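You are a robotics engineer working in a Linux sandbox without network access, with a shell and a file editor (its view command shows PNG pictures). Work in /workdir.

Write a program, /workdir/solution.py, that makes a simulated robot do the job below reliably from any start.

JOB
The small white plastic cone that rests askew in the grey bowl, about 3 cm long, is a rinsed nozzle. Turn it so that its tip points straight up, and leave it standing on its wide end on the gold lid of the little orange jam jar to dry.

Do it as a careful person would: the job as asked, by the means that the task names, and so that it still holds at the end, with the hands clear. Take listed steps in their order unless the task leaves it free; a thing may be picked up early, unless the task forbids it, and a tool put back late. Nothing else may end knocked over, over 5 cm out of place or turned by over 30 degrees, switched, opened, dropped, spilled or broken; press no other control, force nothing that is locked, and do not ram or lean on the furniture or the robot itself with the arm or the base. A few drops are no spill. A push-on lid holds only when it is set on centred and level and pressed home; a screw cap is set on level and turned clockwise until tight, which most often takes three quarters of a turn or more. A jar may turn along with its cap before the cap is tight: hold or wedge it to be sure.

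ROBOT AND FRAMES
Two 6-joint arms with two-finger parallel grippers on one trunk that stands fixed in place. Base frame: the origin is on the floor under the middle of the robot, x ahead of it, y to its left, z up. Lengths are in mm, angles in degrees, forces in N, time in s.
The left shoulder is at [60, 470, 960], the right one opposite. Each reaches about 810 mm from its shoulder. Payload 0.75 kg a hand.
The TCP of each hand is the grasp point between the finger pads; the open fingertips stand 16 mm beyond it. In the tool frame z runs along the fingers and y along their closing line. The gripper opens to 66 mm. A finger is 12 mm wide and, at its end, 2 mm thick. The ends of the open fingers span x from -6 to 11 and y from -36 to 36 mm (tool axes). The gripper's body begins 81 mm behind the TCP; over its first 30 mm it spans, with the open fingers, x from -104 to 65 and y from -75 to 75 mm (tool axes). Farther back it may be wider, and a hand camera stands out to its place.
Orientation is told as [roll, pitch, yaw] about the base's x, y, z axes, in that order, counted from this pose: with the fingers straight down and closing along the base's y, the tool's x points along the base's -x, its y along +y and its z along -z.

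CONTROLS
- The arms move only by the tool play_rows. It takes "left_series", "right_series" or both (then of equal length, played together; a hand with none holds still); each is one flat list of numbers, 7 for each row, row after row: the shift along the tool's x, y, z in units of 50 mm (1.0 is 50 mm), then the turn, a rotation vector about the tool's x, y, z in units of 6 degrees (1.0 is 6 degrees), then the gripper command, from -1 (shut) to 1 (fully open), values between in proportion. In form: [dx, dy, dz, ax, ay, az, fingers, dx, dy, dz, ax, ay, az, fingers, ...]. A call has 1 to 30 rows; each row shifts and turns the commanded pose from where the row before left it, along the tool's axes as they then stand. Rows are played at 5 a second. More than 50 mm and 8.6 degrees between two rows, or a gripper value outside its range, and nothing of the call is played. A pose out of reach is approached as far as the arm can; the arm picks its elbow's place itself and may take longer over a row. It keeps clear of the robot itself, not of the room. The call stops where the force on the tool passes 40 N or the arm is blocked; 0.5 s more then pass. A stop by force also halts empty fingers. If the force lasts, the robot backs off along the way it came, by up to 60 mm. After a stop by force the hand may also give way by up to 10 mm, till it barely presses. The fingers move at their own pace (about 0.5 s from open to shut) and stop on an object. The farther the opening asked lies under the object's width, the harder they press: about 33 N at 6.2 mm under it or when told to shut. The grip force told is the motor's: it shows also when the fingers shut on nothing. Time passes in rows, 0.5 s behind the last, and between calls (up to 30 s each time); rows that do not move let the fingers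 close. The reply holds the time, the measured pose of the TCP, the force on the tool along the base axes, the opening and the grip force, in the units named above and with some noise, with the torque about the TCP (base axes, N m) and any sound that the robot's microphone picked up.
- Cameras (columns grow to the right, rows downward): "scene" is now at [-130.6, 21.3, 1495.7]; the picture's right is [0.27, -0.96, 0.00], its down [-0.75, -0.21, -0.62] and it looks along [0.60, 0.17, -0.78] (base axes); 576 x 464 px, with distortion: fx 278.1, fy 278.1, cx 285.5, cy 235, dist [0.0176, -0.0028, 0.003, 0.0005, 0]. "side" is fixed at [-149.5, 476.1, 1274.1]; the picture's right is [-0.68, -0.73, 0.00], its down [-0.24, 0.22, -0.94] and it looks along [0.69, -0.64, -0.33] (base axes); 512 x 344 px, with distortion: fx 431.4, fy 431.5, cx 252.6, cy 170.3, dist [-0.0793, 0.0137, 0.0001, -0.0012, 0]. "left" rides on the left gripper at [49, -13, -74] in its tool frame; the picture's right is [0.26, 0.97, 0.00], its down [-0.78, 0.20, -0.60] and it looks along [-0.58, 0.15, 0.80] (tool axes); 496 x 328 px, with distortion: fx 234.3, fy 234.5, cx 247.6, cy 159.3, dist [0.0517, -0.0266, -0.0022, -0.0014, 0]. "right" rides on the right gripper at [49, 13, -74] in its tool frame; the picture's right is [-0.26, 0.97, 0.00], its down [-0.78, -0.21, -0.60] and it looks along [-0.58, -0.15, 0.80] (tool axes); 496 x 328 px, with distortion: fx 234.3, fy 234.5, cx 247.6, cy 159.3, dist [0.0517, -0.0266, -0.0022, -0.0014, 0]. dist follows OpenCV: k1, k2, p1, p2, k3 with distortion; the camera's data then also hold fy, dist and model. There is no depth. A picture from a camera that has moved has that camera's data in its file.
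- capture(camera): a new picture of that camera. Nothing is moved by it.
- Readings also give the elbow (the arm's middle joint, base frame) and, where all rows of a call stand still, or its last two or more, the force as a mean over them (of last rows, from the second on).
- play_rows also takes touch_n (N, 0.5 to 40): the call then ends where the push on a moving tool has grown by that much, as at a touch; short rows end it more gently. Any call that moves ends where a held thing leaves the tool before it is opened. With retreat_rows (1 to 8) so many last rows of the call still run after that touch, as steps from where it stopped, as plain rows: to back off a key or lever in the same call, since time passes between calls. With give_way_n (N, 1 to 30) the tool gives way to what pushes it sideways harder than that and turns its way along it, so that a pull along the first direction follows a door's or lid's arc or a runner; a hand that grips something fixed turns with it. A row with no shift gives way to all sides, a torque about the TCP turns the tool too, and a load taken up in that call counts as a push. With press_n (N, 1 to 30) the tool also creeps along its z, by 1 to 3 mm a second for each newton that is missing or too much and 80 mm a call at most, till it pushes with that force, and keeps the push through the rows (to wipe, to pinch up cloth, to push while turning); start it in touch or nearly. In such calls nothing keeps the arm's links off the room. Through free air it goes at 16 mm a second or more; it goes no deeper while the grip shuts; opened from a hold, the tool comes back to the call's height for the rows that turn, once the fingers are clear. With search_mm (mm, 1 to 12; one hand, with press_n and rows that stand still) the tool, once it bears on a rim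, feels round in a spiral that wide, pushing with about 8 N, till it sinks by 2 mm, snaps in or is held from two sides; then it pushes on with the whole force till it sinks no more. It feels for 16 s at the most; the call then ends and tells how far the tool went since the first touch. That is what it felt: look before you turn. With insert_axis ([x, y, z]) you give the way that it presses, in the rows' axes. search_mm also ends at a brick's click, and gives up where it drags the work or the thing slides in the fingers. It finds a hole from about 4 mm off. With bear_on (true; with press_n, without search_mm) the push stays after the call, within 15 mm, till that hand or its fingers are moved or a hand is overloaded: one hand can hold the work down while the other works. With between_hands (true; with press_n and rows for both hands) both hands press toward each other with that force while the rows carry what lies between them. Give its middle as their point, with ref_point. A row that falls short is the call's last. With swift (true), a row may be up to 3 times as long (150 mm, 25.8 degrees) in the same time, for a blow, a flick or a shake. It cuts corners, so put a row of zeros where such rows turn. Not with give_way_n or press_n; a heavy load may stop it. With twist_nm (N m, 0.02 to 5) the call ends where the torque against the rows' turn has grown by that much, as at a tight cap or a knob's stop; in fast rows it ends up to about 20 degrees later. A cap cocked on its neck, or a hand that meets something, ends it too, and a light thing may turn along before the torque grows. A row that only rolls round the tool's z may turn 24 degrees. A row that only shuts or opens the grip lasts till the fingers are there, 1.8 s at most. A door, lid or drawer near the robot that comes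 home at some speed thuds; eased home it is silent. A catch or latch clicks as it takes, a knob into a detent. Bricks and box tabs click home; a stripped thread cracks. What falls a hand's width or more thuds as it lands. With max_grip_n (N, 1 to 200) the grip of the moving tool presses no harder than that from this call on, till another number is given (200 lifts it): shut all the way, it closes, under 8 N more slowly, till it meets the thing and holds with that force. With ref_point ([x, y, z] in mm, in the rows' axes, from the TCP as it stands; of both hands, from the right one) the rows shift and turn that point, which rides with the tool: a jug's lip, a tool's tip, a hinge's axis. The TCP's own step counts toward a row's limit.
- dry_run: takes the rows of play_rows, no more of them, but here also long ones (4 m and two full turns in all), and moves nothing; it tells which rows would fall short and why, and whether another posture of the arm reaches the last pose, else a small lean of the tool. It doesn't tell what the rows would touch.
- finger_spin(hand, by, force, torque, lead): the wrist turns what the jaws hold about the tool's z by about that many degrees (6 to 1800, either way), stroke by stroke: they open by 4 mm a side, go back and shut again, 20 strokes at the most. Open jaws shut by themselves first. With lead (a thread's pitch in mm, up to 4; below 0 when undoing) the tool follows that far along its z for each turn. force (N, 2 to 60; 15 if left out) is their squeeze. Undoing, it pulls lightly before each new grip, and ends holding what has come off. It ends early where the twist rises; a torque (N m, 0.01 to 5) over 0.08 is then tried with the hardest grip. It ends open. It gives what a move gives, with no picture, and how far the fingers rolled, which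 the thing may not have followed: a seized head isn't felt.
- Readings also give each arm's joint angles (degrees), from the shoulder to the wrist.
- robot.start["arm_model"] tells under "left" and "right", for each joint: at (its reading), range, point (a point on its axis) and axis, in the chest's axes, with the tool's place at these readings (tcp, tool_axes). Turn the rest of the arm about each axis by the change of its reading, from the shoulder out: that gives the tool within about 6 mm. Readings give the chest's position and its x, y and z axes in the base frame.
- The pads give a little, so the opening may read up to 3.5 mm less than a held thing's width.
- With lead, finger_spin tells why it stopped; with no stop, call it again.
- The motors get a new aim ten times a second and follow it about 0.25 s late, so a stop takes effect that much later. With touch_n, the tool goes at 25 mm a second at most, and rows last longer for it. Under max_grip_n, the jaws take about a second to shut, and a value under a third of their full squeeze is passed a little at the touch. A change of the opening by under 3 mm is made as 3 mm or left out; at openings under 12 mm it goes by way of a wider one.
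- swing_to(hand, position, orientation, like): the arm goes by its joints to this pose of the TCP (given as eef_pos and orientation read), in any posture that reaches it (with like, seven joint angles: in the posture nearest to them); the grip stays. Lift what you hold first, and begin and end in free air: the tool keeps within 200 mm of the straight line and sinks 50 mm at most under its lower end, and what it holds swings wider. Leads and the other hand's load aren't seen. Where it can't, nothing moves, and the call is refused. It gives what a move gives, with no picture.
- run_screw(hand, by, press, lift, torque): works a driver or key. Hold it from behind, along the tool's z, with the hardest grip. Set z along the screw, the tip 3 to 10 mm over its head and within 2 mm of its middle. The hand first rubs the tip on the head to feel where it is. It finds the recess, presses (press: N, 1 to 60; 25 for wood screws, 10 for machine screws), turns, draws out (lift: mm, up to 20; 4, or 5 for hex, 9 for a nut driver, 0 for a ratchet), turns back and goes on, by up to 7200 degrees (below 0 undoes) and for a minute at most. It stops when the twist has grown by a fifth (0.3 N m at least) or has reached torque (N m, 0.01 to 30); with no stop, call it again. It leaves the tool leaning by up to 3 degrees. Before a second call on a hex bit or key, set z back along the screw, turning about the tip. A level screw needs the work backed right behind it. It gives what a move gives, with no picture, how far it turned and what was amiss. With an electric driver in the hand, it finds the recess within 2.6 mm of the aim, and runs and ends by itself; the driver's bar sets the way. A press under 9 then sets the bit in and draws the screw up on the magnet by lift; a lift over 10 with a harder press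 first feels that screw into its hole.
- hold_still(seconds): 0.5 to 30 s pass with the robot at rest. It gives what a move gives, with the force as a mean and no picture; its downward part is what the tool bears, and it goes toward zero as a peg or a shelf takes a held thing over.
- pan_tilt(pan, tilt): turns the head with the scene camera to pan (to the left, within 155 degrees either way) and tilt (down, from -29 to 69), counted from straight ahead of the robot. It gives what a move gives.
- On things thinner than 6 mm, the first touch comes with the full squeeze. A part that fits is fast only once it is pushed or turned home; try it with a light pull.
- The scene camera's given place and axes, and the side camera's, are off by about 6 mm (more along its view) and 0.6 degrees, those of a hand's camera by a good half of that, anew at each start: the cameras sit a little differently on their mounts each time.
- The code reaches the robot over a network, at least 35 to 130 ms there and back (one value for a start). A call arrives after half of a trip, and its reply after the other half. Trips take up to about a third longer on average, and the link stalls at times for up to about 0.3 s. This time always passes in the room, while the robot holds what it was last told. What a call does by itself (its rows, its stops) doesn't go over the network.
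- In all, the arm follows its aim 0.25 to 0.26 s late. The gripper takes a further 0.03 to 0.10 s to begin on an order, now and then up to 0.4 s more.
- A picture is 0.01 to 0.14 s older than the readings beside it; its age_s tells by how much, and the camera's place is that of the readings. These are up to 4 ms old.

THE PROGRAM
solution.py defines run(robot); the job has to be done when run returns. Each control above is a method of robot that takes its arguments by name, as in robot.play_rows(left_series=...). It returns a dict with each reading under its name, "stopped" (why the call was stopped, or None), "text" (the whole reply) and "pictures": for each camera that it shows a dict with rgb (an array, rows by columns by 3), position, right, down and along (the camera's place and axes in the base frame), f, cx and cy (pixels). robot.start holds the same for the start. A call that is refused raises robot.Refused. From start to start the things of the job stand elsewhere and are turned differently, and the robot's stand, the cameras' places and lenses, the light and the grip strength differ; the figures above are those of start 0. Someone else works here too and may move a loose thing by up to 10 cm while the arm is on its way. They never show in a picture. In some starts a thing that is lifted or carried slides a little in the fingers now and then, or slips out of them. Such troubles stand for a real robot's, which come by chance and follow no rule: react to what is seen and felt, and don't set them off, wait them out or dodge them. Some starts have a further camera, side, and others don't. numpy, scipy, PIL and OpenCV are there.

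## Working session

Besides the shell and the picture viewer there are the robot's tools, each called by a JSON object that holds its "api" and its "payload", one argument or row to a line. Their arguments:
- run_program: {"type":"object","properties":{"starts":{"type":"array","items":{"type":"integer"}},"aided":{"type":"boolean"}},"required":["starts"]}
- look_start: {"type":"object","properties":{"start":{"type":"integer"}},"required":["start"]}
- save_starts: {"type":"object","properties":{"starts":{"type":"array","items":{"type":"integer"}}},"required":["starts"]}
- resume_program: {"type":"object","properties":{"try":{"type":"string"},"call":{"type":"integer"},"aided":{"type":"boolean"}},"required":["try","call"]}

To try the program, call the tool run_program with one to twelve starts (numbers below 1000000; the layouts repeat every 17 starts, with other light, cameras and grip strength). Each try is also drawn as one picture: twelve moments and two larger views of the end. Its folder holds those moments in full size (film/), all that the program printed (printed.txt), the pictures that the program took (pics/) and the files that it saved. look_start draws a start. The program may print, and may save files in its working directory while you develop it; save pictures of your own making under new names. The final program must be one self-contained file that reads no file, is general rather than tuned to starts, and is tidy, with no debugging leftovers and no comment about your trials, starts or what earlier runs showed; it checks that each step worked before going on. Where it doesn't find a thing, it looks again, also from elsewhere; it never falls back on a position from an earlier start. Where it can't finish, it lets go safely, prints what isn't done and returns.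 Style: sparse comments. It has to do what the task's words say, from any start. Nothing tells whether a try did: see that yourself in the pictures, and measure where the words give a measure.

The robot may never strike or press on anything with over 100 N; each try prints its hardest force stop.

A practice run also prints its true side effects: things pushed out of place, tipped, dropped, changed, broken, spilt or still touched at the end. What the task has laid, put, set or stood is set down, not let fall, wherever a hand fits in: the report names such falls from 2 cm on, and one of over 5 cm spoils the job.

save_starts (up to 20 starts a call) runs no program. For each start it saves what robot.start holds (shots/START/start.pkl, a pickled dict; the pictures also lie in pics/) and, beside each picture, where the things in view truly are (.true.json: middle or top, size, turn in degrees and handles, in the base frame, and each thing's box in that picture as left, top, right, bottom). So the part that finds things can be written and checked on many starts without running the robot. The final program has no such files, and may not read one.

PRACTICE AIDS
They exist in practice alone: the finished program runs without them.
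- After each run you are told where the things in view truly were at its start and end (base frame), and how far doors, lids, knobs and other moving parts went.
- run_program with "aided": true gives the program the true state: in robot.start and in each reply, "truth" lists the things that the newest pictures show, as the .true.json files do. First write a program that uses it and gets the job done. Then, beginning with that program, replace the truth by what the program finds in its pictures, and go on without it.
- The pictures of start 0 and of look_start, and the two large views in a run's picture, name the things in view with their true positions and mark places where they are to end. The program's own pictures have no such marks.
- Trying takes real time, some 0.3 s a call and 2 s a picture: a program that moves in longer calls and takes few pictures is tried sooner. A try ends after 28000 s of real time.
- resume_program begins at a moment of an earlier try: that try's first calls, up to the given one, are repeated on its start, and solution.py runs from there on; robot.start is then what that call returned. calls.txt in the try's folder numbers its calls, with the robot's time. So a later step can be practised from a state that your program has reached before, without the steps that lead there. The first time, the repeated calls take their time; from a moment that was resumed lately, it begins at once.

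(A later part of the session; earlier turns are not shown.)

{"api": "run_program", "payload": {
  "starts": [18,19,20,22,23,24,25,27,28,29,31,32],
  "aided": true
}}

```text
start 18: the program ran to its end; ended at 111 s after 70 calls; force stops 0; side effects: none; picture: runs/008_start18/film.png
truly, at the start (base frame, mm): sealant nozzle middle [416.0, 219.0, 873.0], turned 179.0 degrees; apricot jam jar middle [462.0, 74.0, 872.0], turned 49.0 degrees; bowl middle [410.0, 244.0, 880.0], turned 180.0 degrees; hob power key middle [416.0, -308.0, 856.0], slid to -0.0 (shut 0.0, open 2.0); back ring key middle [416.0, -363.0, 856.0], slid to -0.0 (shut 0.0, open 2.0); front ring key middle [416.0, -418.0, 856.0], slid to -0.0 (shut 0.0, open 2.0)
truly, at the end (base frame, mm): sealant nozzle middle [463.0, 76.0, 907.0], turned 88.0 degrees; apricot jam jar middle [462.0, 75.0, 872.0], turned 49.0 degrees; hob minus key middle [416.0, -473.0, 856.0], slid to -0.0 (shut 0.0, open 2.0); front ring key middle [416.0, -418.0, 856.0], slid to -0.0 (shut 0.0, open 2.0); hob plus key middle [416.0, -528.0, 856.0], slid to -0.0 (shut 0.0, open 2.0); back ring key middle [416.0, -363.0, 856.0], slid to -0.0 (shut 0.0, open 2.0); hob power key middle [416.0, -308.0, 856.0], slid to -0.0 (shut 0.0, open 2.0); bowl middle [410.0, 244.0, 880.0], turned 180.0 degrees; cutlery drawer middle [488.0, -377.0, 712.0], slid to 0.0 (shut 0.0, open 350.0)
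truly, parts that move: hob power key slides from 0 (shut) to 2 (open) mm: -0 at the start, -0 to -0 on the way, -0 at the end; back ring key slides from 0 (shut) to 2 (open) mm: -0 at the start, -0 to -0 on the way, -0 at the end; front ring key slides from 0 (shut) to 2 (open) mm: -0 at the start, -0 to -0 on the way, -0 at the end; hob minus key slides from 0 (shut) to 2 (open) mm: -0 at the start, -0 to -0 on the way, -0 at the end; hob plus key slides from 0 (shut) to 2 (open) mm: -0 at the start, -0 to -0 on the way, -0 at the end; cutlery drawer slides from 0 (shut) to 350 (open) mm: 0 at the start, 0 to 0 on the way, 0 at the end; tap spout turns from -28 (shut) to 28 (open) degrees: 0 at the start, 0 to 0 on the way, 0 at the end
Trying again: the nozzle has moved.
The nozzle stands on the lid.

start 19: the program ran to its end; ended at 81 s after 52 calls; force stops 0; side effects: none; picture: runs/008_start19/film.png
truly, at the start (base frame, mm): sealant nozzle middle [416.0, 202.0, 873.0], turned 179.0 degrees; apricot jam jar middle [394.0, 55.0, 872.0], turned 174.0 degrees; bowl middle [410.0, 227.0, 880.0], turned 180.0 degrees; hob power key middle [416.0, -308.0, 856.0], slid to -0.0 (shut 0.0, open 2.0); back ring key middle [416.0, -363.0, 856.0], slid to -0.0 (shut 0.0, open 2.0)
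truly, at the end (base frame, mm): sealant nozzle middle [394.0, 55.0, 907.0], turned 168.0 degrees; apricot jam jar middle [394.0, 55.0, 872.0], turned 174.0 degrees; hob minus key middle [416.0, -473.0, 856.0], slid to -0.0 (shut 0.0, open 2.0); front ring key middle [416.0, -418.0, 856.0], slid to -0.0 (shut 0.0, open 2.0); hob plus key middle [416.0, -528.0, 856.0], slid to -0.0 (shut 0.0, open 2.0); back ring key middle [416.0, -363.0, 856.0], slid to -0.0 (shut 0.0, open 2.0); hob power key middle [416.0, -308.0, 856.0], slid to -0.0 (shut 0.0, open 2.0); bowl middle [409.0, 224.0, 880.0], turned -176.0 degrees; cutlery drawer middle [488.0, -377.0, 712.0], slid to 0.0 (shut 0.0, open 350.0)
truly, parts that move: hob power key slides from 0 (shut) to 2 (open) mm: -0 at the start, -0 to -0 on the way, -0 at the end; back ring key slides from 0 (shut) to 2 (open) mm: -0 at the start, -0 to -0 on the way, -0 at the end; hob minus key slides from 0 (shut) to 2 (open) mm: -0 at the start, -0 to -0 on the way, -0 at the end; front ring key slides from 0 (shut) to 2 (open) mm: -0 at the start, -0 to -0 on the way, -0 at the end; cutlery drawer slides from 0 (shut) to 350 (open) mm: 0 at the start, 0 to 0 on the way, 0 at the end; hob plus key slides from 0 (shut) to 2 (open) mm: -0 at the start, -0 to -0 on the way, -0 at the end; tap spout turns from -28 (shut) to 28 (open) degrees: 0 at the start, 0 to 0 on the way, 0 at the end
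The nozzle stands on the lid.

start 20: the program ran to its end; ended at 583 s after 403 calls; force stops 2, the hardest at 40 N; side effects: nozzle spare was dropped, not set down; picture: runs/008_start20/film.png
truly, at the start (base frame, mm): sealant nozzle middle [466.0, -114.0, 873.0], turned 179.0 degrees; apricot jam jar middle [501.0, -196.0, 872.0], turned 157.0 degrees; front ring key middle [466.0, -418.0, 856.0], slid to -0.0 (shut 0.0, open 2.0); back ring key middle [466.0, -363.0, 856.0], slid to -0.0 (shut 0.0, open 2.0); hob minus key middle [466.0, -473.0, 856.0], slid to -0.0 (shut 0.0, open 2.0); hob power key middle [466.0, -308.0, 856.0], slid to -0.0 (shut 0.0, open 2.0); bowl middle [460.0, -89.0, 880.0], turned 180.0 degrees; hob plus key middle [466.0, -528.0, 856.0], slid to -0.0 (shut 0.0, open 2.0); cutlery drawer middle [538.0, -377.0, 712.0], slid to 0.0 (shut 0.0, open 350.0)
truly, at the end (base frame, mm): sealant nozzle middle [505.0, -146.0, 864.0], turned -101.0 degrees; apricot jam jar middle [501.0, -196.0, 872.0], turned 157.0 degrees; hob minus key middle [466.0, -473.0, 856.0], slid to -0.0 (shut 0.0, open 2.0); front ring key middle [466.0, -418.0, 856.0], slid to -0.0 (shut 0.0, open 2.0); hob plus key middle [466.0, -528.0, 856.0], slid to -0.0 (shut 0.0, open 2.0); back ring key middle [466.0, -363.0, 856.0], slid to -0.0 (shut 0.0, open 2.0); hob power key middle [466.0, -308.0, 856.0], slid to -0.0 (shut 0.0, open 2.0)
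truly, parts that move: front ring key slides from 0 (shut) to 2 (open) mm: -0 at the start, -0 to -0 on the way, -0 at the end; back ring key slides from 0 (shut) to 2 (open) mm: -0 at the start, -0 to -0 on the way, -0 at the end; hob minus key slides from 0 (shut) to 2 (open) mm: -0 at the start, -0 to -0 on the way, -0 at the end; hob power key slides from 0 (shut) to 2 (open) mm: -0 at the start, -0 to -0 on the way, -0 at the end; hob plus key slides from 0 (shut) to 2 (open) mm: -0 at the start, -0 to -0 on the way, -0 at the end; cutlery drawer slides from 0 (shut) to 350 (open) mm: 0 at the start, 0 to 0 on the way, 0 at the end; right sink cupboard door turns from 0 (shut) to 100 (open) degrees: 0 at the start, 0 to 0 on the way, 0 at the end; tap spout turns from -28 (shut) to 28 (open) degrees: 0 at the start, 0 to 0 on the way, 0 at the end
Trying again: the nozzle has moved.
Trying again: the jar does not stand still.
Trying again: the jar does not stand still.
Trying again: the jar does not stand still.
Trying again: the right arm was stopped: stopped in row 3 (right hand): the held thing left the tool; the commanded pose is now the measured one.
Trying again: the nozzle is not between the fingers.
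Trying again: the right arm was stopped: stopped in row 5 (right hand): the force on the tool passed its limit at 40 N (the readings are from after the stop); the commanded pose is now the measured one.
Trying again: the right arm was stopped: stopped in row 4 (right hand): the force on the tool passed its limit at 40 N (the readings are from after the stop); the commanded pose is now the measured one.
Trying again: the nozzle has moved.
Not done: the nozzle does not stand on the lid.

start 22: the program ran to its end; ended at 81 s after 50 calls; force stops 0; side effects: none; picture: runs/008_start22/film.png
truly, at the start (base frame, mm): sealant nozzle middle [466.0, -84.0, 873.0], turned 179.0 degrees; apricot jam jar middle [355.0, -118.0, 872.0], turned -83.0 degrees; back ring key middle [466.0, -313.0, 856.0], slid to -0.0 (shut 0.0, open 2.0); hob power key middle [466.0, -258.0, 856.0], slid to -0.0 (shut 0.0, open 2.0); front ring key middle [466.0, -368.0, 856.0], slid to -0.0 (shut 0.0, open 2.0); bowl middle [460.0, -59.0, 880.0], turned -180.0 degrees; hob minus key middle [466.0, -423.0, 856.0], slid to -0.0 (shut 0.0, open 2.0); hob plus key middle [466.0, -478.0, 856.0], slid to -0.0 (shut 0.0, open 2.0); cutlery drawer middle [538.0, -327.0, 712.0], slid to 0.0 (shut 0.0, open 350.0)
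truly, at the end (base frame, mm): sealant nozzle middle [354.0, -117.0, 907.0], turned 107.0 degrees; apricot jam jar middle [355.0, -118.0, 872.0], turned -83.0 degrees; hob minus key middle [466.0, -423.0, 856.0], slid to -0.0 (shut 0.0, open 2.0); hob plus key middle [466.0, -478.0, 856.0], slid to -0.0 (shut 0.0, open 2.0); front ring key middle [466.0, -368.0, 856.0], slid to -0.0 (shut 0.0, open 2.0); back ring key middle [466.0, -313.0, 856.0], slid to -0.0 (shut 0.0, open 2.0); hob power key middle [466.0, -258.0, 856.0], slid to -0.0 (shut 0.0, open 2.0)
truly, parts that move: back ring key slides from 0 (shut) to 2 (open) mm: -0 at the start, -0 to -0 on the way, -0 at the end; hob power key slides from 0 (shut) to 2 (open) mm: -0 at the start, -0 to -0 on the way, -0 at the end; front ring key slides from 0 (shut) to 2 (open) mm: -0 at the start, -0 to -0 on the way, -0 at the end; hob minus key slides from 0 (shut) to 2 (open) mm: -0 at the start, -0 to -0 on the way, -0 at the end; hob plus key slides from 0 (shut) to 2 (open) mm: -0 at the start, -0 to -0 on the way, -0 at the end; cutlery drawer slides from 0 (shut) to 350 (open) mm: 0 at the start, 0 to 0 on the way, 0 at the end
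The nozzle stands on the lid.

start 23: the program ran to its end; ended at 84 s after 54 calls; force stops 0; side effects: none; picture: runs/008_start23/film.png
truly, at the start (base frame, mm): sealant nozzle middle [426.0, 65.0, 873.0], turned 179.0 degrees; apricot jam jar middle [392.0, -34.0, 872.0], turned -14.0 degrees; bowl middle [420.0, 90.0, 880.0], turned 180.0 degrees; hob power key middle [466.0, -308.0, 856.0], slid to -0.0 (shut 0.0, open 2.0); back ring key middle [466.0, -363.0, 856.0], slid to -0.0 (shut 0.0, open 2.0); front ring key middle [466.0, -418.0, 856.0], slid to -0.0 (shut 0.0, open 2.0)
truly, at the end (base frame, mm): sealant nozzle middle [391.0, -34.0, 907.0], turned 167.0 degrees; apricot jam jar middle [392.0, -34.0, 872.0], turned -13.0 degrees; hob minus key middle [466.0, -473.0, 856.0], slid to -0.0 (shut 0.0, open 2.0); front ring key middle [466.0, -418.0, 856.0], slid to -0.0 (shut 0.0, open 2.0); hob plus key middle [466.0, -528.0, 856.0], slid to -0.0 (shut 0.0, open 2.0); back ring key middle [466.0, -363.0, 856.0], slid to -0.0 (shut 0.0, open 2.0); hob power key middle [466.0, -308.0, 856.0], slid to -0.0 (shut 0.0, open 2.0); bowl middle [419.0, 88.0, 880.0], turned -177.0 degrees
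truly, parts that move: hob power key slides from 0 (shut) to 2 (open) mm: -0 at the start, -0 to -0 on the way, -0 at the end; back ring key slides from 0 (shut) to 2 (open) mm: -0 at the start, -0 to -0 on the way, -0 at the end; front ring key slides from 0 (shut) to 2 (open) mm: -0 at the start, -0 to -0 on the way, -0 at the end; hob minus key slides from 0 (shut) to 2 (open) mm: -0 at the start, -0 to -0 on the way, -0 at the end; hob plus key slides from 0 (shut) to 2 (open) mm: -0 at the start, -0 to -0 on the way, -0 at the end; right sink cupboard door turns from 0 (shut) to 100 (open) degrees: 0 at the start, 0 to 0 on the way, 0 at the end; cutlery drawer slides from 0 (shut) to 350 (open) mm: 0 at the start, 0 to 0 on the way, 0 at the end
The nozzle stands on the lid.

start 24: the program ran to its end; ended at 86 s after 52 calls; force stops 0; side effects: none; picture: runs/008_start24/film.png
truly, at the start (base frame, mm): sealant nozzle middle [416.0, 38.0, 873.0], turned 179.0 degrees; apricot jam jar middle [349.0, -80.0, 872.0], turned 45.0 degrees; bowl middle [410.0, 63.0, 880.0], turned -180.0 degrees; hob power key middle [416.0, -258.0, 856.0], slid to -0.0 (shut 0.0, open 2.0); back ring key middle [416.0, -313.0, 856.0], slid to -0.0 (shut 0.0, open 2.0); front ring key middle [416.0, -368.0, 856.0], slid to -0.0 (shut 0.0, open 2.0); hob minus key middle [416.0, -423.0, 856.0], slid to -0.0 (shut 0.0, open 2.0); hob plus key middle [416.0, -478.0, 856.0], slid to -0.0 (shut 0.0, open 2.0); cutlery drawer middle [488.0, -327.0, 712.0], slid to 0.0 (shut 0.0, open 350.0)
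truly, at the end (base frame, mm): sealant nozzle middle [350.0, -78.0, 907.0], turned 154.0 degrees; apricot jam jar middle [349.0, -80.0, 872.0], turned 45.0 degrees; hob plus key middle [416.0, -478.0, 856.0], slid to -0.0 (shut 0.0, open 2.0); hob minus key middle [416.0, -423.0, 856.0], slid to -0.0 (shut 0.0, open 2.0); front ring key middle [416.0, -368.0, 856.0], slid to -0.0 (shut 0.0, open 2.0); back ring key middle [416.0, -313.0, 856.0], slid to -0.0 (shut 0.0, open 2.0); hob power key middle [416.0, -258.0, 856.0], slid to -0.0 (shut 0.0, open 2.0)
truly, parts that move: hob power key slides from 0 (shut) to 2 (open) mm: -0 at the start, -0 to -0 on the way, -0 at the end; back ring key slides from 0 (shut) to 2 (open) mm: -0 at the start, -0 to -0 on the way, -0 at the end; front ring key slides from 0 (shut) to 2 (open) mm: -0 at the start, -0 to -0 on the way, -0 at the end; hob minus key slides from 0 (shut) to 2 (open) mm: -0 at the start, -0 to -0 on the way, -0 at the end; hob plus key slides from 0 (shut) to 2 (open) mm: -0 at the start, -0 to -0 on the way, -0 at the end; cutlery drawer slides from 0 (shut) to 350 (open) mm: 0 at the start, 0 to 0 on the way, 0 at the end; right sink cupboard door turns from 0 (shut) to 100 (open) degrees: 0 at the start, 0 to 0 on the way, 0 at the end
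The nozzle stands on the lid.

start 25: the program ran to its end; ended at 91 s after 51 calls; force stops 0; side effects: none; picture: runs/008_start25/film.png
truly, at the start (base frame, mm): sealant nozzle middle [466.0, 165.0, 873.0], turned 179.0 degrees; apricot jam jar middle [483.0, 51.0, 872.0], turned 147.0 degrees; bowl middle [460.0, 190.0, 880.0], turned -180.0 degrees
truly, at the end (base frame, mm): sealant nozzle middle [482.0, 53.0, 907.0], turned 62.0 degrees; apricot jam jar middle [483.0, 51.0, 872.0], turned 147.0 degrees; front ring key middle [466.0, -468.0, 856.0], slid to -0.0 (shut 0.0, open 2.0); back ring key middle [466.0, -413.0, 856.0], slid to -0.0 (shut 0.0, open 2.0); hob minus key middle [466.0, -523.0, 856.0], slid to -0.0 (shut 0.0, open 2.0); hob power key middle [466.0, -358.0, 856.0], slid to -0.0 (shut 0.0, open 2.0); hob plus key middle [466.0, -578.0, 856.0], slid to -0.0 (shut 0.0, open 2.0); bowl middle [460.0, 190.0, 880.0], turned 180.0 degrees
truly, parts that move: tap spout turns from -28 (shut) to 28 (open) degrees: 0 at the start, 0 to 0 on the way, 0 at the end; front ring key slides from 0 (shut) to 2 (open) mm: -0 at the start, -0 to -0 on the way, -0 at the end; back ring key slides from 0 (shut) to 2 (open) mm: -0 at the start, -0 to -0 on the way, -0 at the end; hob power key slides from 0 (shut) to 2 (open) mm: -0 at the start, -0 to -0 on the way, -0 at the end; hob minus key slides from 0 (shut) to 2 (open) mm: -0 at the start, -0 to -0 on the way, -0 at the end; hob plus key slides from 0 (shut) to 2 (open) mm: -0 at the start, -0 to -0 on the way, -0 at the end
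The nozzle stands on the lid.

start 27: the program ran to its end; ended at 83 s after 53 calls; force stops 0; side effects: none; picture: runs/008_start27/film.png
truly, at the start (base frame, mm): sealant nozzle middle [366.0, 231.0, 873.0], turned 179.0 degrees; apricot jam jar middle [262.0, -20.0, 872.0], turned -173.0 degrees; bowl middle [360.0, 256.0, 880.0], turned 180.0 degrees; hob power key middle [366.0, -308.0, 856.0], slid to -0.0 (shut 0.0, open 2.0); back ring key middle [366.0, -363.0, 856.0], slid to -0.0 (shut 0.0, open 2.0); dish rack middle [703.0, -12.0, 988.0], turned -90.0 degrees
truly, at the end (base frame, mm): sealant nozzle middle [262.0, -24.0, 907.0], turned 175.0 degrees; apricot jam jar middle [262.0, -20.0, 872.0], turned -173.0 degrees; hob minus key middle [366.0, -473.0, 856.0], slid to -0.0 (shut 0.0, open 2.0); front ring key middle [366.0, -418.0, 856.0], slid to -0.0 (shut 0.0, open 2.0); hob plus key middle [366.0, -528.0, 856.0], slid to -0.0 (shut 0.0, open 2.0); back ring key middle [366.0, -363.0, 856.0], slid to -0.0 (shut 0.0, open 2.0); hob power key middle [366.0, -308.0, 856.0], slid to -0.0 (shut 0.0, open 2.0); bowl middle [360.0, 256.0, 880.0], turned -180.0 degrees; cutlery drawer middle [438.0, -377.0, 712.0], slid to 0.0 (shut 0.0, open 350.0); tap spout middle [715.0, 473.0, 902.0], turned to 0.0 degrees (shut -28.0, open 28.0)
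truly, parts that move: hob power key slides from 0 (shut) to 2 (open) mm: -0 at the start, -0 to -0 on the way, -0 at the end; back ring key slides from 0 (shut) to 2 (open) mm: -0 at the start, -0 to -0 on the way, -0 at the end; tap spout turns from -28 (shut) to 28 (open) degrees: 0 at the start, 0 to 0 on the way, 0 at the end; front ring key slides from 0 (shut) to 2 (open) mm: -0 at the start, -0 to -0 on the way, -0 at the end; cutlery drawer slides from 0 (shut) to 350 (open) mm: 0 at the start, 0 to 0 on the way, 0 at the end; hob minus key slides from 0 (shut) to 2 (open) mm: -0 at the start, -0 to -0 on the way, -0 at the end; hob plus key slides from 0 (shut) to 2 (open) mm: -0 at the start, -0 to -0 on the way, -0 at the end
The nozzle stands on the lid.

start 28: the program ran to its end; ended at 75 s after 53 calls; force stops 0; side effects: none; picture: runs/008_start28/film.png
truly, at the start (base frame, mm): sealant nozzle middle [416.0, 265.0, 873.0], turned 179.0 degrees; apricot jam jar middle [453.0, 137.0, 872.0], turned 146.0 degrees; hob plus key middle [416.0, -478.0, 856.0], slid to -0.0 (shut 0.0, open 2.0); hob minus key middle [416.0, -423.0, 856.0], slid to -0.0 (shut 0.0, open 2.0); front ring key middle [416.0, -368.0, 856.0], slid to -0.0 (shut 0.0, open 2.0); back ring key middle [416.0, -313.0, 856.0], slid to -0.0 (shut 0.0, open 2.0); bowl middle [410.0, 290.0, 880.0], turned -180.0 degrees; hob power key middle [416.0, -258.0, 856.0], slid to -0.0 (shut 0.0, open 2.0); cutlery drawer middle [488.0, -327.0, 712.0], slid to 0.0 (shut 0.0, open 350.0); microwave door middle [546.0, -845.0, 983.0], turned to 0.0 degrees (shut 0.0, open 100.0)
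truly, at the end (base frame, mm): sealant nozzle middle [454.0, 137.0, 907.0], turned -162.0 degrees; apricot jam jar middle [453.0, 137.0, 872.0], turned 146.0 degrees; hob minus key middle [416.0, -423.0, 856.0], slid to -0.0 (shut 0.0, open 2.0); hob plus key middle [416.0, -478.0, 856.0], slid to -0.0 (shut 0.0, open 2.0); front ring key middle [416.0, -368.0, 856.0], slid to -0.0 (shut 0.0, open 2.0); bowl middle [410.0, 290.0, 880.0], turned 180.0 degrees; back ring key middle [416.0, -313.0, 856.0], slid to -0.0 (shut 0.0, open 2.0); hob power key middle [416.0, -258.0, 856.0], slid to -0.0 (shut 0.0, open 2.0)
truly, parts that move: hob plus key slides from 0 (shut) to 2 (open) mm: -0 at the start, -0 to -0 on the way, -0 at the end; hob minus key slides from 0 (shut) to 2 (open) mm: -0 at the start, -0 to -0 on the way, -0 at the end; front ring key slides from 0 (shut) to 2 (open) mm: -0 at the start, -0 to -0 on the way, -0 at the end; back ring key slides from 0 (shut) to 2 (open) mm: -0 at the start, -0 to -0 on the way, -0 at the end; hob power key slides from 0 (shut) to 2 (open) mm: -0 at the start, -0 to -0 on the way, -0 at the end; cutlery drawer slides from 0 (shut) to 350 (open) mm: 0 at the start, 0 to 0 on the way, 0 at the end; microwave door turns from 0 (shut) to 100 (open) degrees: 0 at the start, 0 to 0 on the way, 0 at the end; tap spout turns from -28 (shut) to 28 (open) degrees: 0 at the start, 0 to 0 on the way, 0 at the end
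The nozzle stands on the lid.

start 29: the program ran to its end; ended at 88 s after 58 calls; force stops 0; side effects: none; picture: runs/008_start29/film.png
truly, at the start (base frame, mm): sealant nozzle middle [466.0, -88.0, 873.0], turned 179.0 degrees; apricot jam jar middle [368.0, -200.0, 872.0], turned 151.0 degrees; back ring key middle [466.0, -363.0, 856.0], slid to -0.0 (shut 0.0, open 2.0); hob power key middle [466.0, -308.0, 856.0], slid to -0.0 (shut 0.0, open 2.0); front ring key middle [466.0, -418.0, 856.0], slid to -0.0 (shut 0.0, open 2.0); bowl middle [460.0, -63.0, 880.0], turned 180.0 degrees; hob minus key middle [466.0, -473.0, 856.0], slid to -0.0 (shut 0.0, open 2.0); hob plus key middle [466.0, -528.0, 856.0], slid to -0.0 (shut 0.0, open 2.0); cutlery drawer middle [538.0, -377.0, 712.0], slid to 0.0 (shut 0.0, open 350.0)
truly, at the end (base frame, mm): sealant nozzle middle [370.0, -199.0, 907.0], turned 98.0 degrees; apricot jam jar middle [368.0, -200.0, 872.0], turned 151.0 degrees; hob minus key middle [466.0, -473.0, 856.0], slid to -0.0 (shut 0.0, open 2.0); hob plus key middle [466.0, -528.0, 856.0], slid to -0.0 (shut 0.0, open 2.0); hob power key middle [466.0, -308.0, 856.0], slid to -0.0 (shut 0.0, open 2.0)
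truly, parts that move: back ring key slides from 0 (shut) to 2 (open) mm: -0 at the start, -0 to -0 on the way, -0 at the end; hob power key slides from 0 (shut) to 2 (open) mm: -0 at the start, -0 to -0 on the way, -0 at the end; front ring key slides from 0 (shut) to 2 (open) mm: -0 at the start, -0 to -0 on the way, -0 at the end; hob minus key slides from 0 (shut) to 2 (open) mm: -0 at the start, -0 to -0 on the way, -0 at the end; hob plus key slides from 0 (shut) to 2 (open) mm: -0 at the start, -0 to -0 on the way, -0 at the end; cutlery drawer slides from 0 (shut) to 350 (open) mm: 0 at the start, 0 to 0 on the way, 0 at the end; right sink cupboard door turns from 0 (shut) to 100 (open) degrees: 0 at the start, 0 to 0 on the way, 0 at the end
The nozzle stands on the lid.

start 31: the program ran to its end; ended at 82 s after 55 calls; force stops 0; side effects: none; picture: runs/008_start31/film.png
truly, at the start (base frame, mm): sealant nozzle middle [366.0, -118.0, 873.0], turned 179.0 degrees; apricot jam jar middle [290.0, -210.0, 872.0], turned -152.0 degrees; back ring key middle [366.0, -363.0, 856.0], slid to -0.0 (shut 0.0, open 2.0); front ring key middle [366.0, -418.0, 856.0], slid to -0.0 (shut 0.0, open 2.0); hob power key middle [366.0, -308.0, 856.0], slid to -0.0 (shut 0.0, open 2.0); hob minus key middle [366.0, -473.0, 856.0], slid to -0.0 (shut 0.0, open 2.0); hob plus key middle [366.0, -528.0, 856.0], slid to -0.0 (shut 0.0, open 2.0); bowl middle [360.0, -93.0, 880.0], turned -180.0 degrees; tap spout middle [714.0, 473.0, 902.0], turned to 0.0 degrees (shut -28.0, open 28.0); cutlery drawer middle [438.0, -377.0, 712.0], slid to 0.0 (shut 0.0, open 350.0); kitchen tap middle [756.0, 514.0, 943.0], turned to -0.0 degrees (shut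 0.0, open 28.0)
truly, at the end (base frame, mm): sealant nozzle middle [292.0, -210.0, 907.0], turned 72.0 degrees; apricot jam jar middle [290.0, -210.0, 872.0], turned -152.0 degrees; hob minus key middle [366.0, -473.0, 856.0], slid to -0.0 (shut 0.0, open 2.0); front ring key middle [366.0, -418.0, 856.0], slid to -0.0 (shut 0.0, open 2.0); hob plus key middle [366.0, -528.0, 856.0], slid to -0.0 (shut 0.0, open 2.0); back ring key middle [366.0, -363.0, 856.0], slid to -0.0 (shut 0.0, open 2.0); hob power key middle [366.0, -308.0, 856.0], slid to -0.0 (shut 0.0, open 2.0); cutlery drawer middle [438.0, -377.0, 712.0], slid to 0.0 (shut 0.0, open 350.0); bowl middle [360.0, -93.0, 880.0], turned -180.0 degrees; tap spout middle [714.0, 473.0, 902.0], turned to 0.0 degrees (shut -28.0, open 28.0)
truly, parts that move: back ring key slides from 0 (shut) to 2 (open) mm: -0 at the start, -0 to -0 on the way, -0 at the end; front ring key slides from 0 (shut) to 2 (open) mm: -0 at the start, -0 to -0 on the way, -0 at the end; hob power key slides from 0 (shut) to 2 (open) mm: -0 at the start, -0 to -0 on the way, -0 at the end; hob minus key slides from 0 (shut) to 2 (open) mm: -0 at the start, -0 to -0 on the way, -0 at the end; hob plus key slides from 0 (shut) to 2 (open) mm: -0 at the start, -0 to -0 on the way, -0 at the end; tap spout turns from -28 (shut) to 28 (open) degrees: 0 at the start, 0 to 0 on the way, 0 at the end; cutlery drawer slides from 0 (shut) to 350 (open) mm: 0 at the start, 0 to 0 on the way, 0 at the end; kitchen tap turns from 0 (shut) to 28 (open) degrees: -0 at the start, -0 to -0 on the way, -0 at the end
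The nozzle stands on the lid.

start 32: the program ran to its end; ended at 124 s after 69 calls; force stops 0; side effects: none; picture: runs/008_start32/film.png
truly, at the start (base frame, mm): sealant nozzle middle [366.0, 192.0, 873.0], turned 179.0 degrees; apricot jam jar middle [346.0, 56.0, 872.0], turned 144.0 degrees; bowl middle [360.0, 217.0, 880.0], turned 180.0 degrees; hob power key middle [366.0, -308.0, 856.0], slid to -0.0 (shut 0.0, open 2.0); back ring key middle [366.0, -363.0, 856.0], slid to -0.0 (shut 0.0, open 2.0); front ring key middle [366.0, -418.0, 856.0], slid to -0.0 (shut 0.0, open 2.0); dish rack middle [703.0, -12.0, 988.0], turned -90.0 degrees
truly, at the end (base frame, mm): sealant nozzle middle [346.0, 55.0, 907.0], turned -167.0 degrees; apricot jam jar middle [346.0, 56.0, 872.0], turned 144.0 degrees; hob minus key middle [366.0, -473.0, 856.0], slid to -0.0 (shut 0.0, open 2.0); front ring key middle [366.0, -418.0, 856.0], slid to -0.0 (shut 0.0, open 2.0); hob plus key middle [366.0, -528.0, 856.0], slid to -0.0 (shut 0.0, open 2.0); back ring key middle [366.0, -363.0, 856.0], slid to -0.0 (shut 0.0, open 2.0); hob power key middle [366.0, -308.0, 856.0], slid to -0.0 (shut 0.0, open 2.0); bowl middle [360.0, 217.0, 880.0], turned 180.0 degrees; cutlery drawer middle [438.0, -377.0, 712.0], slid to 0.0 (shut 0.0, open 350.0); tap spout middle [715.0, 473.0, 902.0], turned to 0.0 degrees (shut -28.0, open 28.0)
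truly, parts that move: hob power key slides from 0 (shut) to 2 (open) mm: -0 at the start, -0 to -0 on the way, -0 at the end; back ring key slides from 0 (shut) to 2 (open) mm: -0 at the start, -0 to -0 on the way, -0 at the end; front ring key slides from 0 (shut) to 2 (open) mm: -0 at the start, -0 to -0 on the way, -0 at the end; tap spout turns from -28 (shut) to 28 (open) degrees: 0 at the start, 0 to 0 on the way, 0 at the end; hob minus key slides from 0 (shut) to 2 (open) mm: -0 at the start, -0 to -0 on the way, -0 at the end; hob plus key slides from 0 (shut) to 2 (open) mm: -0 at the start, -0 to -0 on the way, -0 at the end; cutlery drawer slides from 0 (shut) to 350 (open) mm: 0 at the start, 0 to 0 on the way, 0 at the end
Trying again: the nozzle has moved.
The nozzle stands on the lid.
```

```bash
cd /workdir
cut -c1-190 runs/008_start20/notes.txt | head -130
```

```text
[3] scene [array([468., -76., 908.])] [0.45, 0.31]
[3] scene [array([ 508., -184.,  893.])] [0.27, 0.18]
[6] rim [ -5.   -17.39  -2.05] [-2.13 -0.59]
[10] rim [-0.69  1.52 -1.77] [-2.23 -0.55]
[14] rim [ 0.94 -1.33  1.19] [-2.29 -0.66]
[14] in bowl [  6.91 -28.68 -48.64] [-5.75 13.61 55.36] 0.69 [0.68 0.67 0.72]
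[14] grip right 6.51 8 [-66.68  -0.46   9.32]
[18] rim [-1.31  2.98  0.81] [-1.96 -0.88]
[18] far [-2.4   3.43  0.49] 0.22
[18] TROUBLE the nozzle has moved
[21] scene [array([468., -84., 908.])] [0.47, 0.31]
[21] scene [array([ 508., -188.,  893.])] [0.25, 0.17]
[21] strays [] 0.05
[25] rim [-5.01 -9.7  -2.61] [-2.15 -0.57]
[29] rim [-0.52  1.63 -1.  ] [-2.28 -0.57]
[33] rim [ 0.78 -0.88  0.73] [-2.25 -0.64]
[33] in bowl [ -0.82   3.12 -50.78] [ 0.51  0.49 57.29] 0.71 [0.73 0.71 0.67]
[33] grip right 14.86 18 [11.6  -2.62 17.37]
[37] rim [-0.    2.58  1.45] [-1.85 -0.63]
[37] far [-0.08  0.16  0.04] 0.74
[39] rim [ 0.15 -0.05  0.07] [-1.85 -0.65]
[39] far [-0.06  0.01  0.06] 0.77
[41] near [-0.9   1.24 -0.35] 0.60
[43] at grasp [ 0.22 -0.42 -0.27] [([459, -86, 871], 0), ([501, -196, 872], 0), ([460, -89, 880], 0)]
[44] width 16.80 [([461, -88, 871], 0), ([501, -196, 872], 0), ([460, -89, 880], 0)]
[46] held [ 4.2   0.08 19.56] 18.66 -1.10 0.64 16.80
[46] stance 8.67 (24, np.float64(18.66492021700175))
[48] held [ 4.24  0.05 19.12] 18.26 -0.64 0.62 16.80
[48] see lid [-5.65 -9.89 -1.65] [-0.14  0.76] [0.39, 0.01, 0.39, 0.01]
[49] scene lid [ 508. -188.  893.] 0.26
[49] stance 8.18 (24, np.float64(18.257776107574184))
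[51] held [ 4.27  0.19 19.25] 19.13 -0.87 0.66 16.80
[51] see lid [ -4.97 -10.26  -2.78] [-0.43 -0.48] [0.46, 0.04, 0.47, 0.04]
[52] scene lid [ 508. -188.  893.] 0.26
[52] stance 8.57 (24, np.float64(19.1253386923877))
[54] held [ 4.09  0.12 19.55] 18.52 -0.59 0.62 16.80
[54] see lid [ -5.04 -10.13  -3.13] [-0.43  0.62] [0.43, 0.03, 0.43, 0.03]
[55] scene lid [ 508. -188.  893.] 0.26
[55] stance 8.64 (24, np.float64(18.524116031499226))
[57] held [ 4.15  0.19 19.5 ] 18.75 -0.88 0.63 16.80
[57] see lid [-4.98 -9.92 -2.03] [-0.02  0.45] [0.44, 0.04, 0.44, 0.04]
[58] scene lid [ 508. -188.  893.] 0.25
[58] stance 8.67 (24, np.float64(18.746293668467512))
[60] held [ 4.22  0.2  19.35] 19.20 -0.91 0.66 16.80
[60] see lid [ -6.63 -10.37  -1.19] [-1.71  0.41] [0.44, 0.06, 0.44, 0.06]
[61] scene lid [ 508. -188.  893.] 0.25
[61] stance 8.69 (24, np.float64(19.195611379909057))
[63] held [ 4.13  0.17 19.24] 18.30 -0.75 0.61 16.80
[63] see lid [ -4.83 -10.36  -2.98] [-0.07 -1.14] [0.4, 0.03, 0.41, 0.03]
[64] scene lid [ 508. -188.  893.] 0.25
[64] stance 8.52 (24, np.float64(18.302761129290968))
[66] held [ 4.2   0.21 19.04] 17.93 -0.74 0.66 16.80
[66] see lid [ -5.6  -10.35  -1.2 ] [0.35 0.87] [0.43, 0.03, 0.43, 0.03]
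[67] scene lid [ 508. -184.  893.] 0.25
[67] stance 4.08 (60, np.float64(17.93153472062248))
[69] held [ 4.28  0.17 18.77] 17.64 -0.80 0.66 16.80
[69] see lid [119.2  127.78   6.39] [-1.58  0.29] [0.28, -0.0, 0.28, 0.05]
[70] scene lid [ 508. -184.  893.] 0.25
[70] stance 4.46 (60, np.float64(17.643467079771188))
[72] held [ 4.24  0.17 18.75] 17.32 -0.74 0.66 16.80
[72] see lid [-28.03  45.03   4.12] [0.18 0.02] [0.22, 0.0, 0.24, 0.03]
[73] scene lid [ 508. -188.  893.] 0.26
[73] stance 6.84 (24, np.float64(17.31859407643053))
[75] held [ 4.23  0.05 19.12] 18.15 -0.43 0.65 16.80
[75] see lid [ -5.3  -10.05  -2.09] [-0.2  -0.24] [0.47, 0.04, 0.47, 0.04]
[76] scene lid [ 508. -188.  893.] 0.25
[76] stance 8.16 (24, np.float64(18.14609697986709))
[78] held [ 4.23  0.17 18.94] 17.78 -0.60 0.63 16.80
[78] see lid [ -5.29 -10.16  -1.6 ] [-0.83 -0.56] [0.45, 0.04, 0.45, 0.04]
[79] scene lid [ 508. -184.  893.] 0.24
[79] stance 3.82 (60, np.float64(17.776224511394823))
[81] held [ 4.16  0.15 19.33] 18.55 -0.75 0.65 16.80
[81] see lid [-28.42  52.46  -6.84] [ 0.6  -0.24] [0.26, -0.0, 0.23, 0.04]
[82] scene lid [ 508. -188.  893.] 0.25
[82] stance 7.69 (24, np.float64(18.553369216349118))
[84] held [ 5.14 -0.07 21.68] 18.64 0.48 0.64 16.80
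[84] see lid [ -4.79 -10.25  -3.61] [-1.58  0.63] [0.43, 0.04, 0.44, 0.03]
[85] scene lid [ 508. -188.  893.] 0.25
[85] stance 8.66 (24, np.float64(18.643913453380023))
[87] held [ 4.99 -0.12 21.85] 19.12 0.12 0.65 16.80
[87] see lid [ -5.26 -10.17  -1.87] [-0.14 -0.36] [0.41, 0.02, 0.41, 0.02]
[88] scene lid [ 512. -188.  893.] 0.25
[88] TROUBLE the jar does not stand still
[90] held [ 5.06 -0.09 21.82] 19.03 -0.01 0.65 16.80
[90] aside [453.4  45.  850. ] [-4.56 -2.04 57.08]
[94] lower 8.00 [-0.97  1.95  7.82] [([449, 47, 871], 6), ([501, -196, 872], 0), ([460, -89, 880], 0)]
[95] lower 5.50 [0.73 0.25 4.72] [([451, 45, 868], 6), ([501, -196, 872], 0), ([460, -89, 880], 0)]
[96] lower 3.00 [0.13 0.85 2.72] [([450, 46, 866], 6), ([501, -196, 872], 0), ([460, -89, 880], 0)]
[97] lower 0.50 [0.93 0.35 2.12] [([451, 46, 865], 6), ([501, -196, 872], 0), ([460, -89, 880], 0)]
[98] lower -2.00 [2.13 1.05 1.62] [([453, 47, 864], 1), ([501, -196, 872], 0), ([460, -89, 880], 0)]
[99] lower -4.50 [2.13 0.95 1.62] [([453, 47, 864], 1), ([501, -196, 872], 0), ([460, -89, 880], 0)]
[101] open 28.00 [([453, 47, 864], 0), ([501, -196, 872], 0), ([460, -89, 880], 0)]
[107] scene [array([472., -80., 908.])] [0.47, 0.31]
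[107] scene [array([ 508., -188.,  893.])] [0.26, 0.17]
[107] strays [array([460.,  57., 860.])] 0.47
[111] loose [-3. -3. 10.] 0.50 [ 2.87 -3.03 -2.99] [-0.79  1.54 57.27] 0.70
[113] loose [-6.  3. 10.] 0.51 [-1.39  1.7  -2.35] [-1.12  0.68 57.28] 0.70
[113] grip right 10.04 38 [-0.84 -0.68 39.13]
[118] loose [-3.  0. 10.] 0.57 [2.05 1.29 5.25] [-2.1   1.14 57.25] 0.74
[118] far [-0.01 -0.    0.02] 0.74
[120] loose [ 9.  0. 10.] 0.58 [ 0.95 -0.52 -0.07] [-1.35  1.61 57.26] 0.72
[120] far [ 0.02  0.   -0.03] 0.72
[122] near [-1.14  0.94 -0.41] 0.70
[125] at grasp [0.91 0.9  0.53] [([453, 47, 864], 0), ([501, -196, 872], 0), ([460, -89, 880], 0)]
[126] width 16.80 [([453, 48, 864], 0), ([501, -196, 872], 0), ([460, -89, 880], 0)]
[128] held [ 7.31  0.   18.09] 40.35 -0.32 0.68 16.80
[128] stance 6.05 (12, np.float64(35.35297324983349))
[131] held [ 7.91  0.05 18.67] 45.76 -1.04 0.71 16.80
[131] see lid [-3.85 -9.14 -0.41] [0.81 1.56] [0.3, 0.0, 0.19, 0.02]
[132] scene lid [ 512. -188.  893.] 0.28
[132] stance 4.77 (12, np.float64(40.75931503478802))
[134] held [ 8.01  0.06 18.66] 46.62 -1.36 0.71 16.80
[134] see lid [ 63.78 -82.91   7.57] [-0.6  -0.15] [0.25, 0.0, 0.29, 0.03]
[135] scene lid [ 516. -188.  893.] 0.28
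[135] stance 4.67 (12, np.float64(41.62069314422716))
[137] held [ 8.23  0.11 18.46] 48.70 -1.70 0.72 16.80
[137] see lid [ 83.15 -58.62   6.28] [-0.36  1.11] [0.24, 0.0, 0.25, 0.03]
[138] scene lid [ 508. -188.  893.] 0.29
[138] stance 4.07 (60, np.float64(48.69587902395962))
[140] held [ 8.37  0.   18.69] 49.72 -2.24 0.62 16.80
[140] see lid [69.92 39.24  4.59] [1.58 0.1 ] [0.17, 0.0, 0.31, 0.06]
[141] scene lid [ 508. -188.  893.] 0.26
[141] stance 5.14 (60, np.float64(49.71976853965727))
[143] held [ 8.23  0.03 18.91] 49.61 -2.25 0.62 16.80
[143] see lid [72.99 56.71  1.59] [ 1.42 -0.43] [0.17, 0.0, 0.28, 0.02]
[144] scene lid [ 508. -188.  893.] 0.26
[144] stance 5.17 (60, np.float64(49.609106495941404))
[146] held [ 8.34  0.04 18.8 ] 49.62 -2.27 0.62 16.80
[146] see lid [ 93.45  75.92 -10.06] [-1.29 -0.58] [0.17, 0.0, 0.29, 0.02]
[147] scene lid [ 508. -188.  893.] 0.26
```

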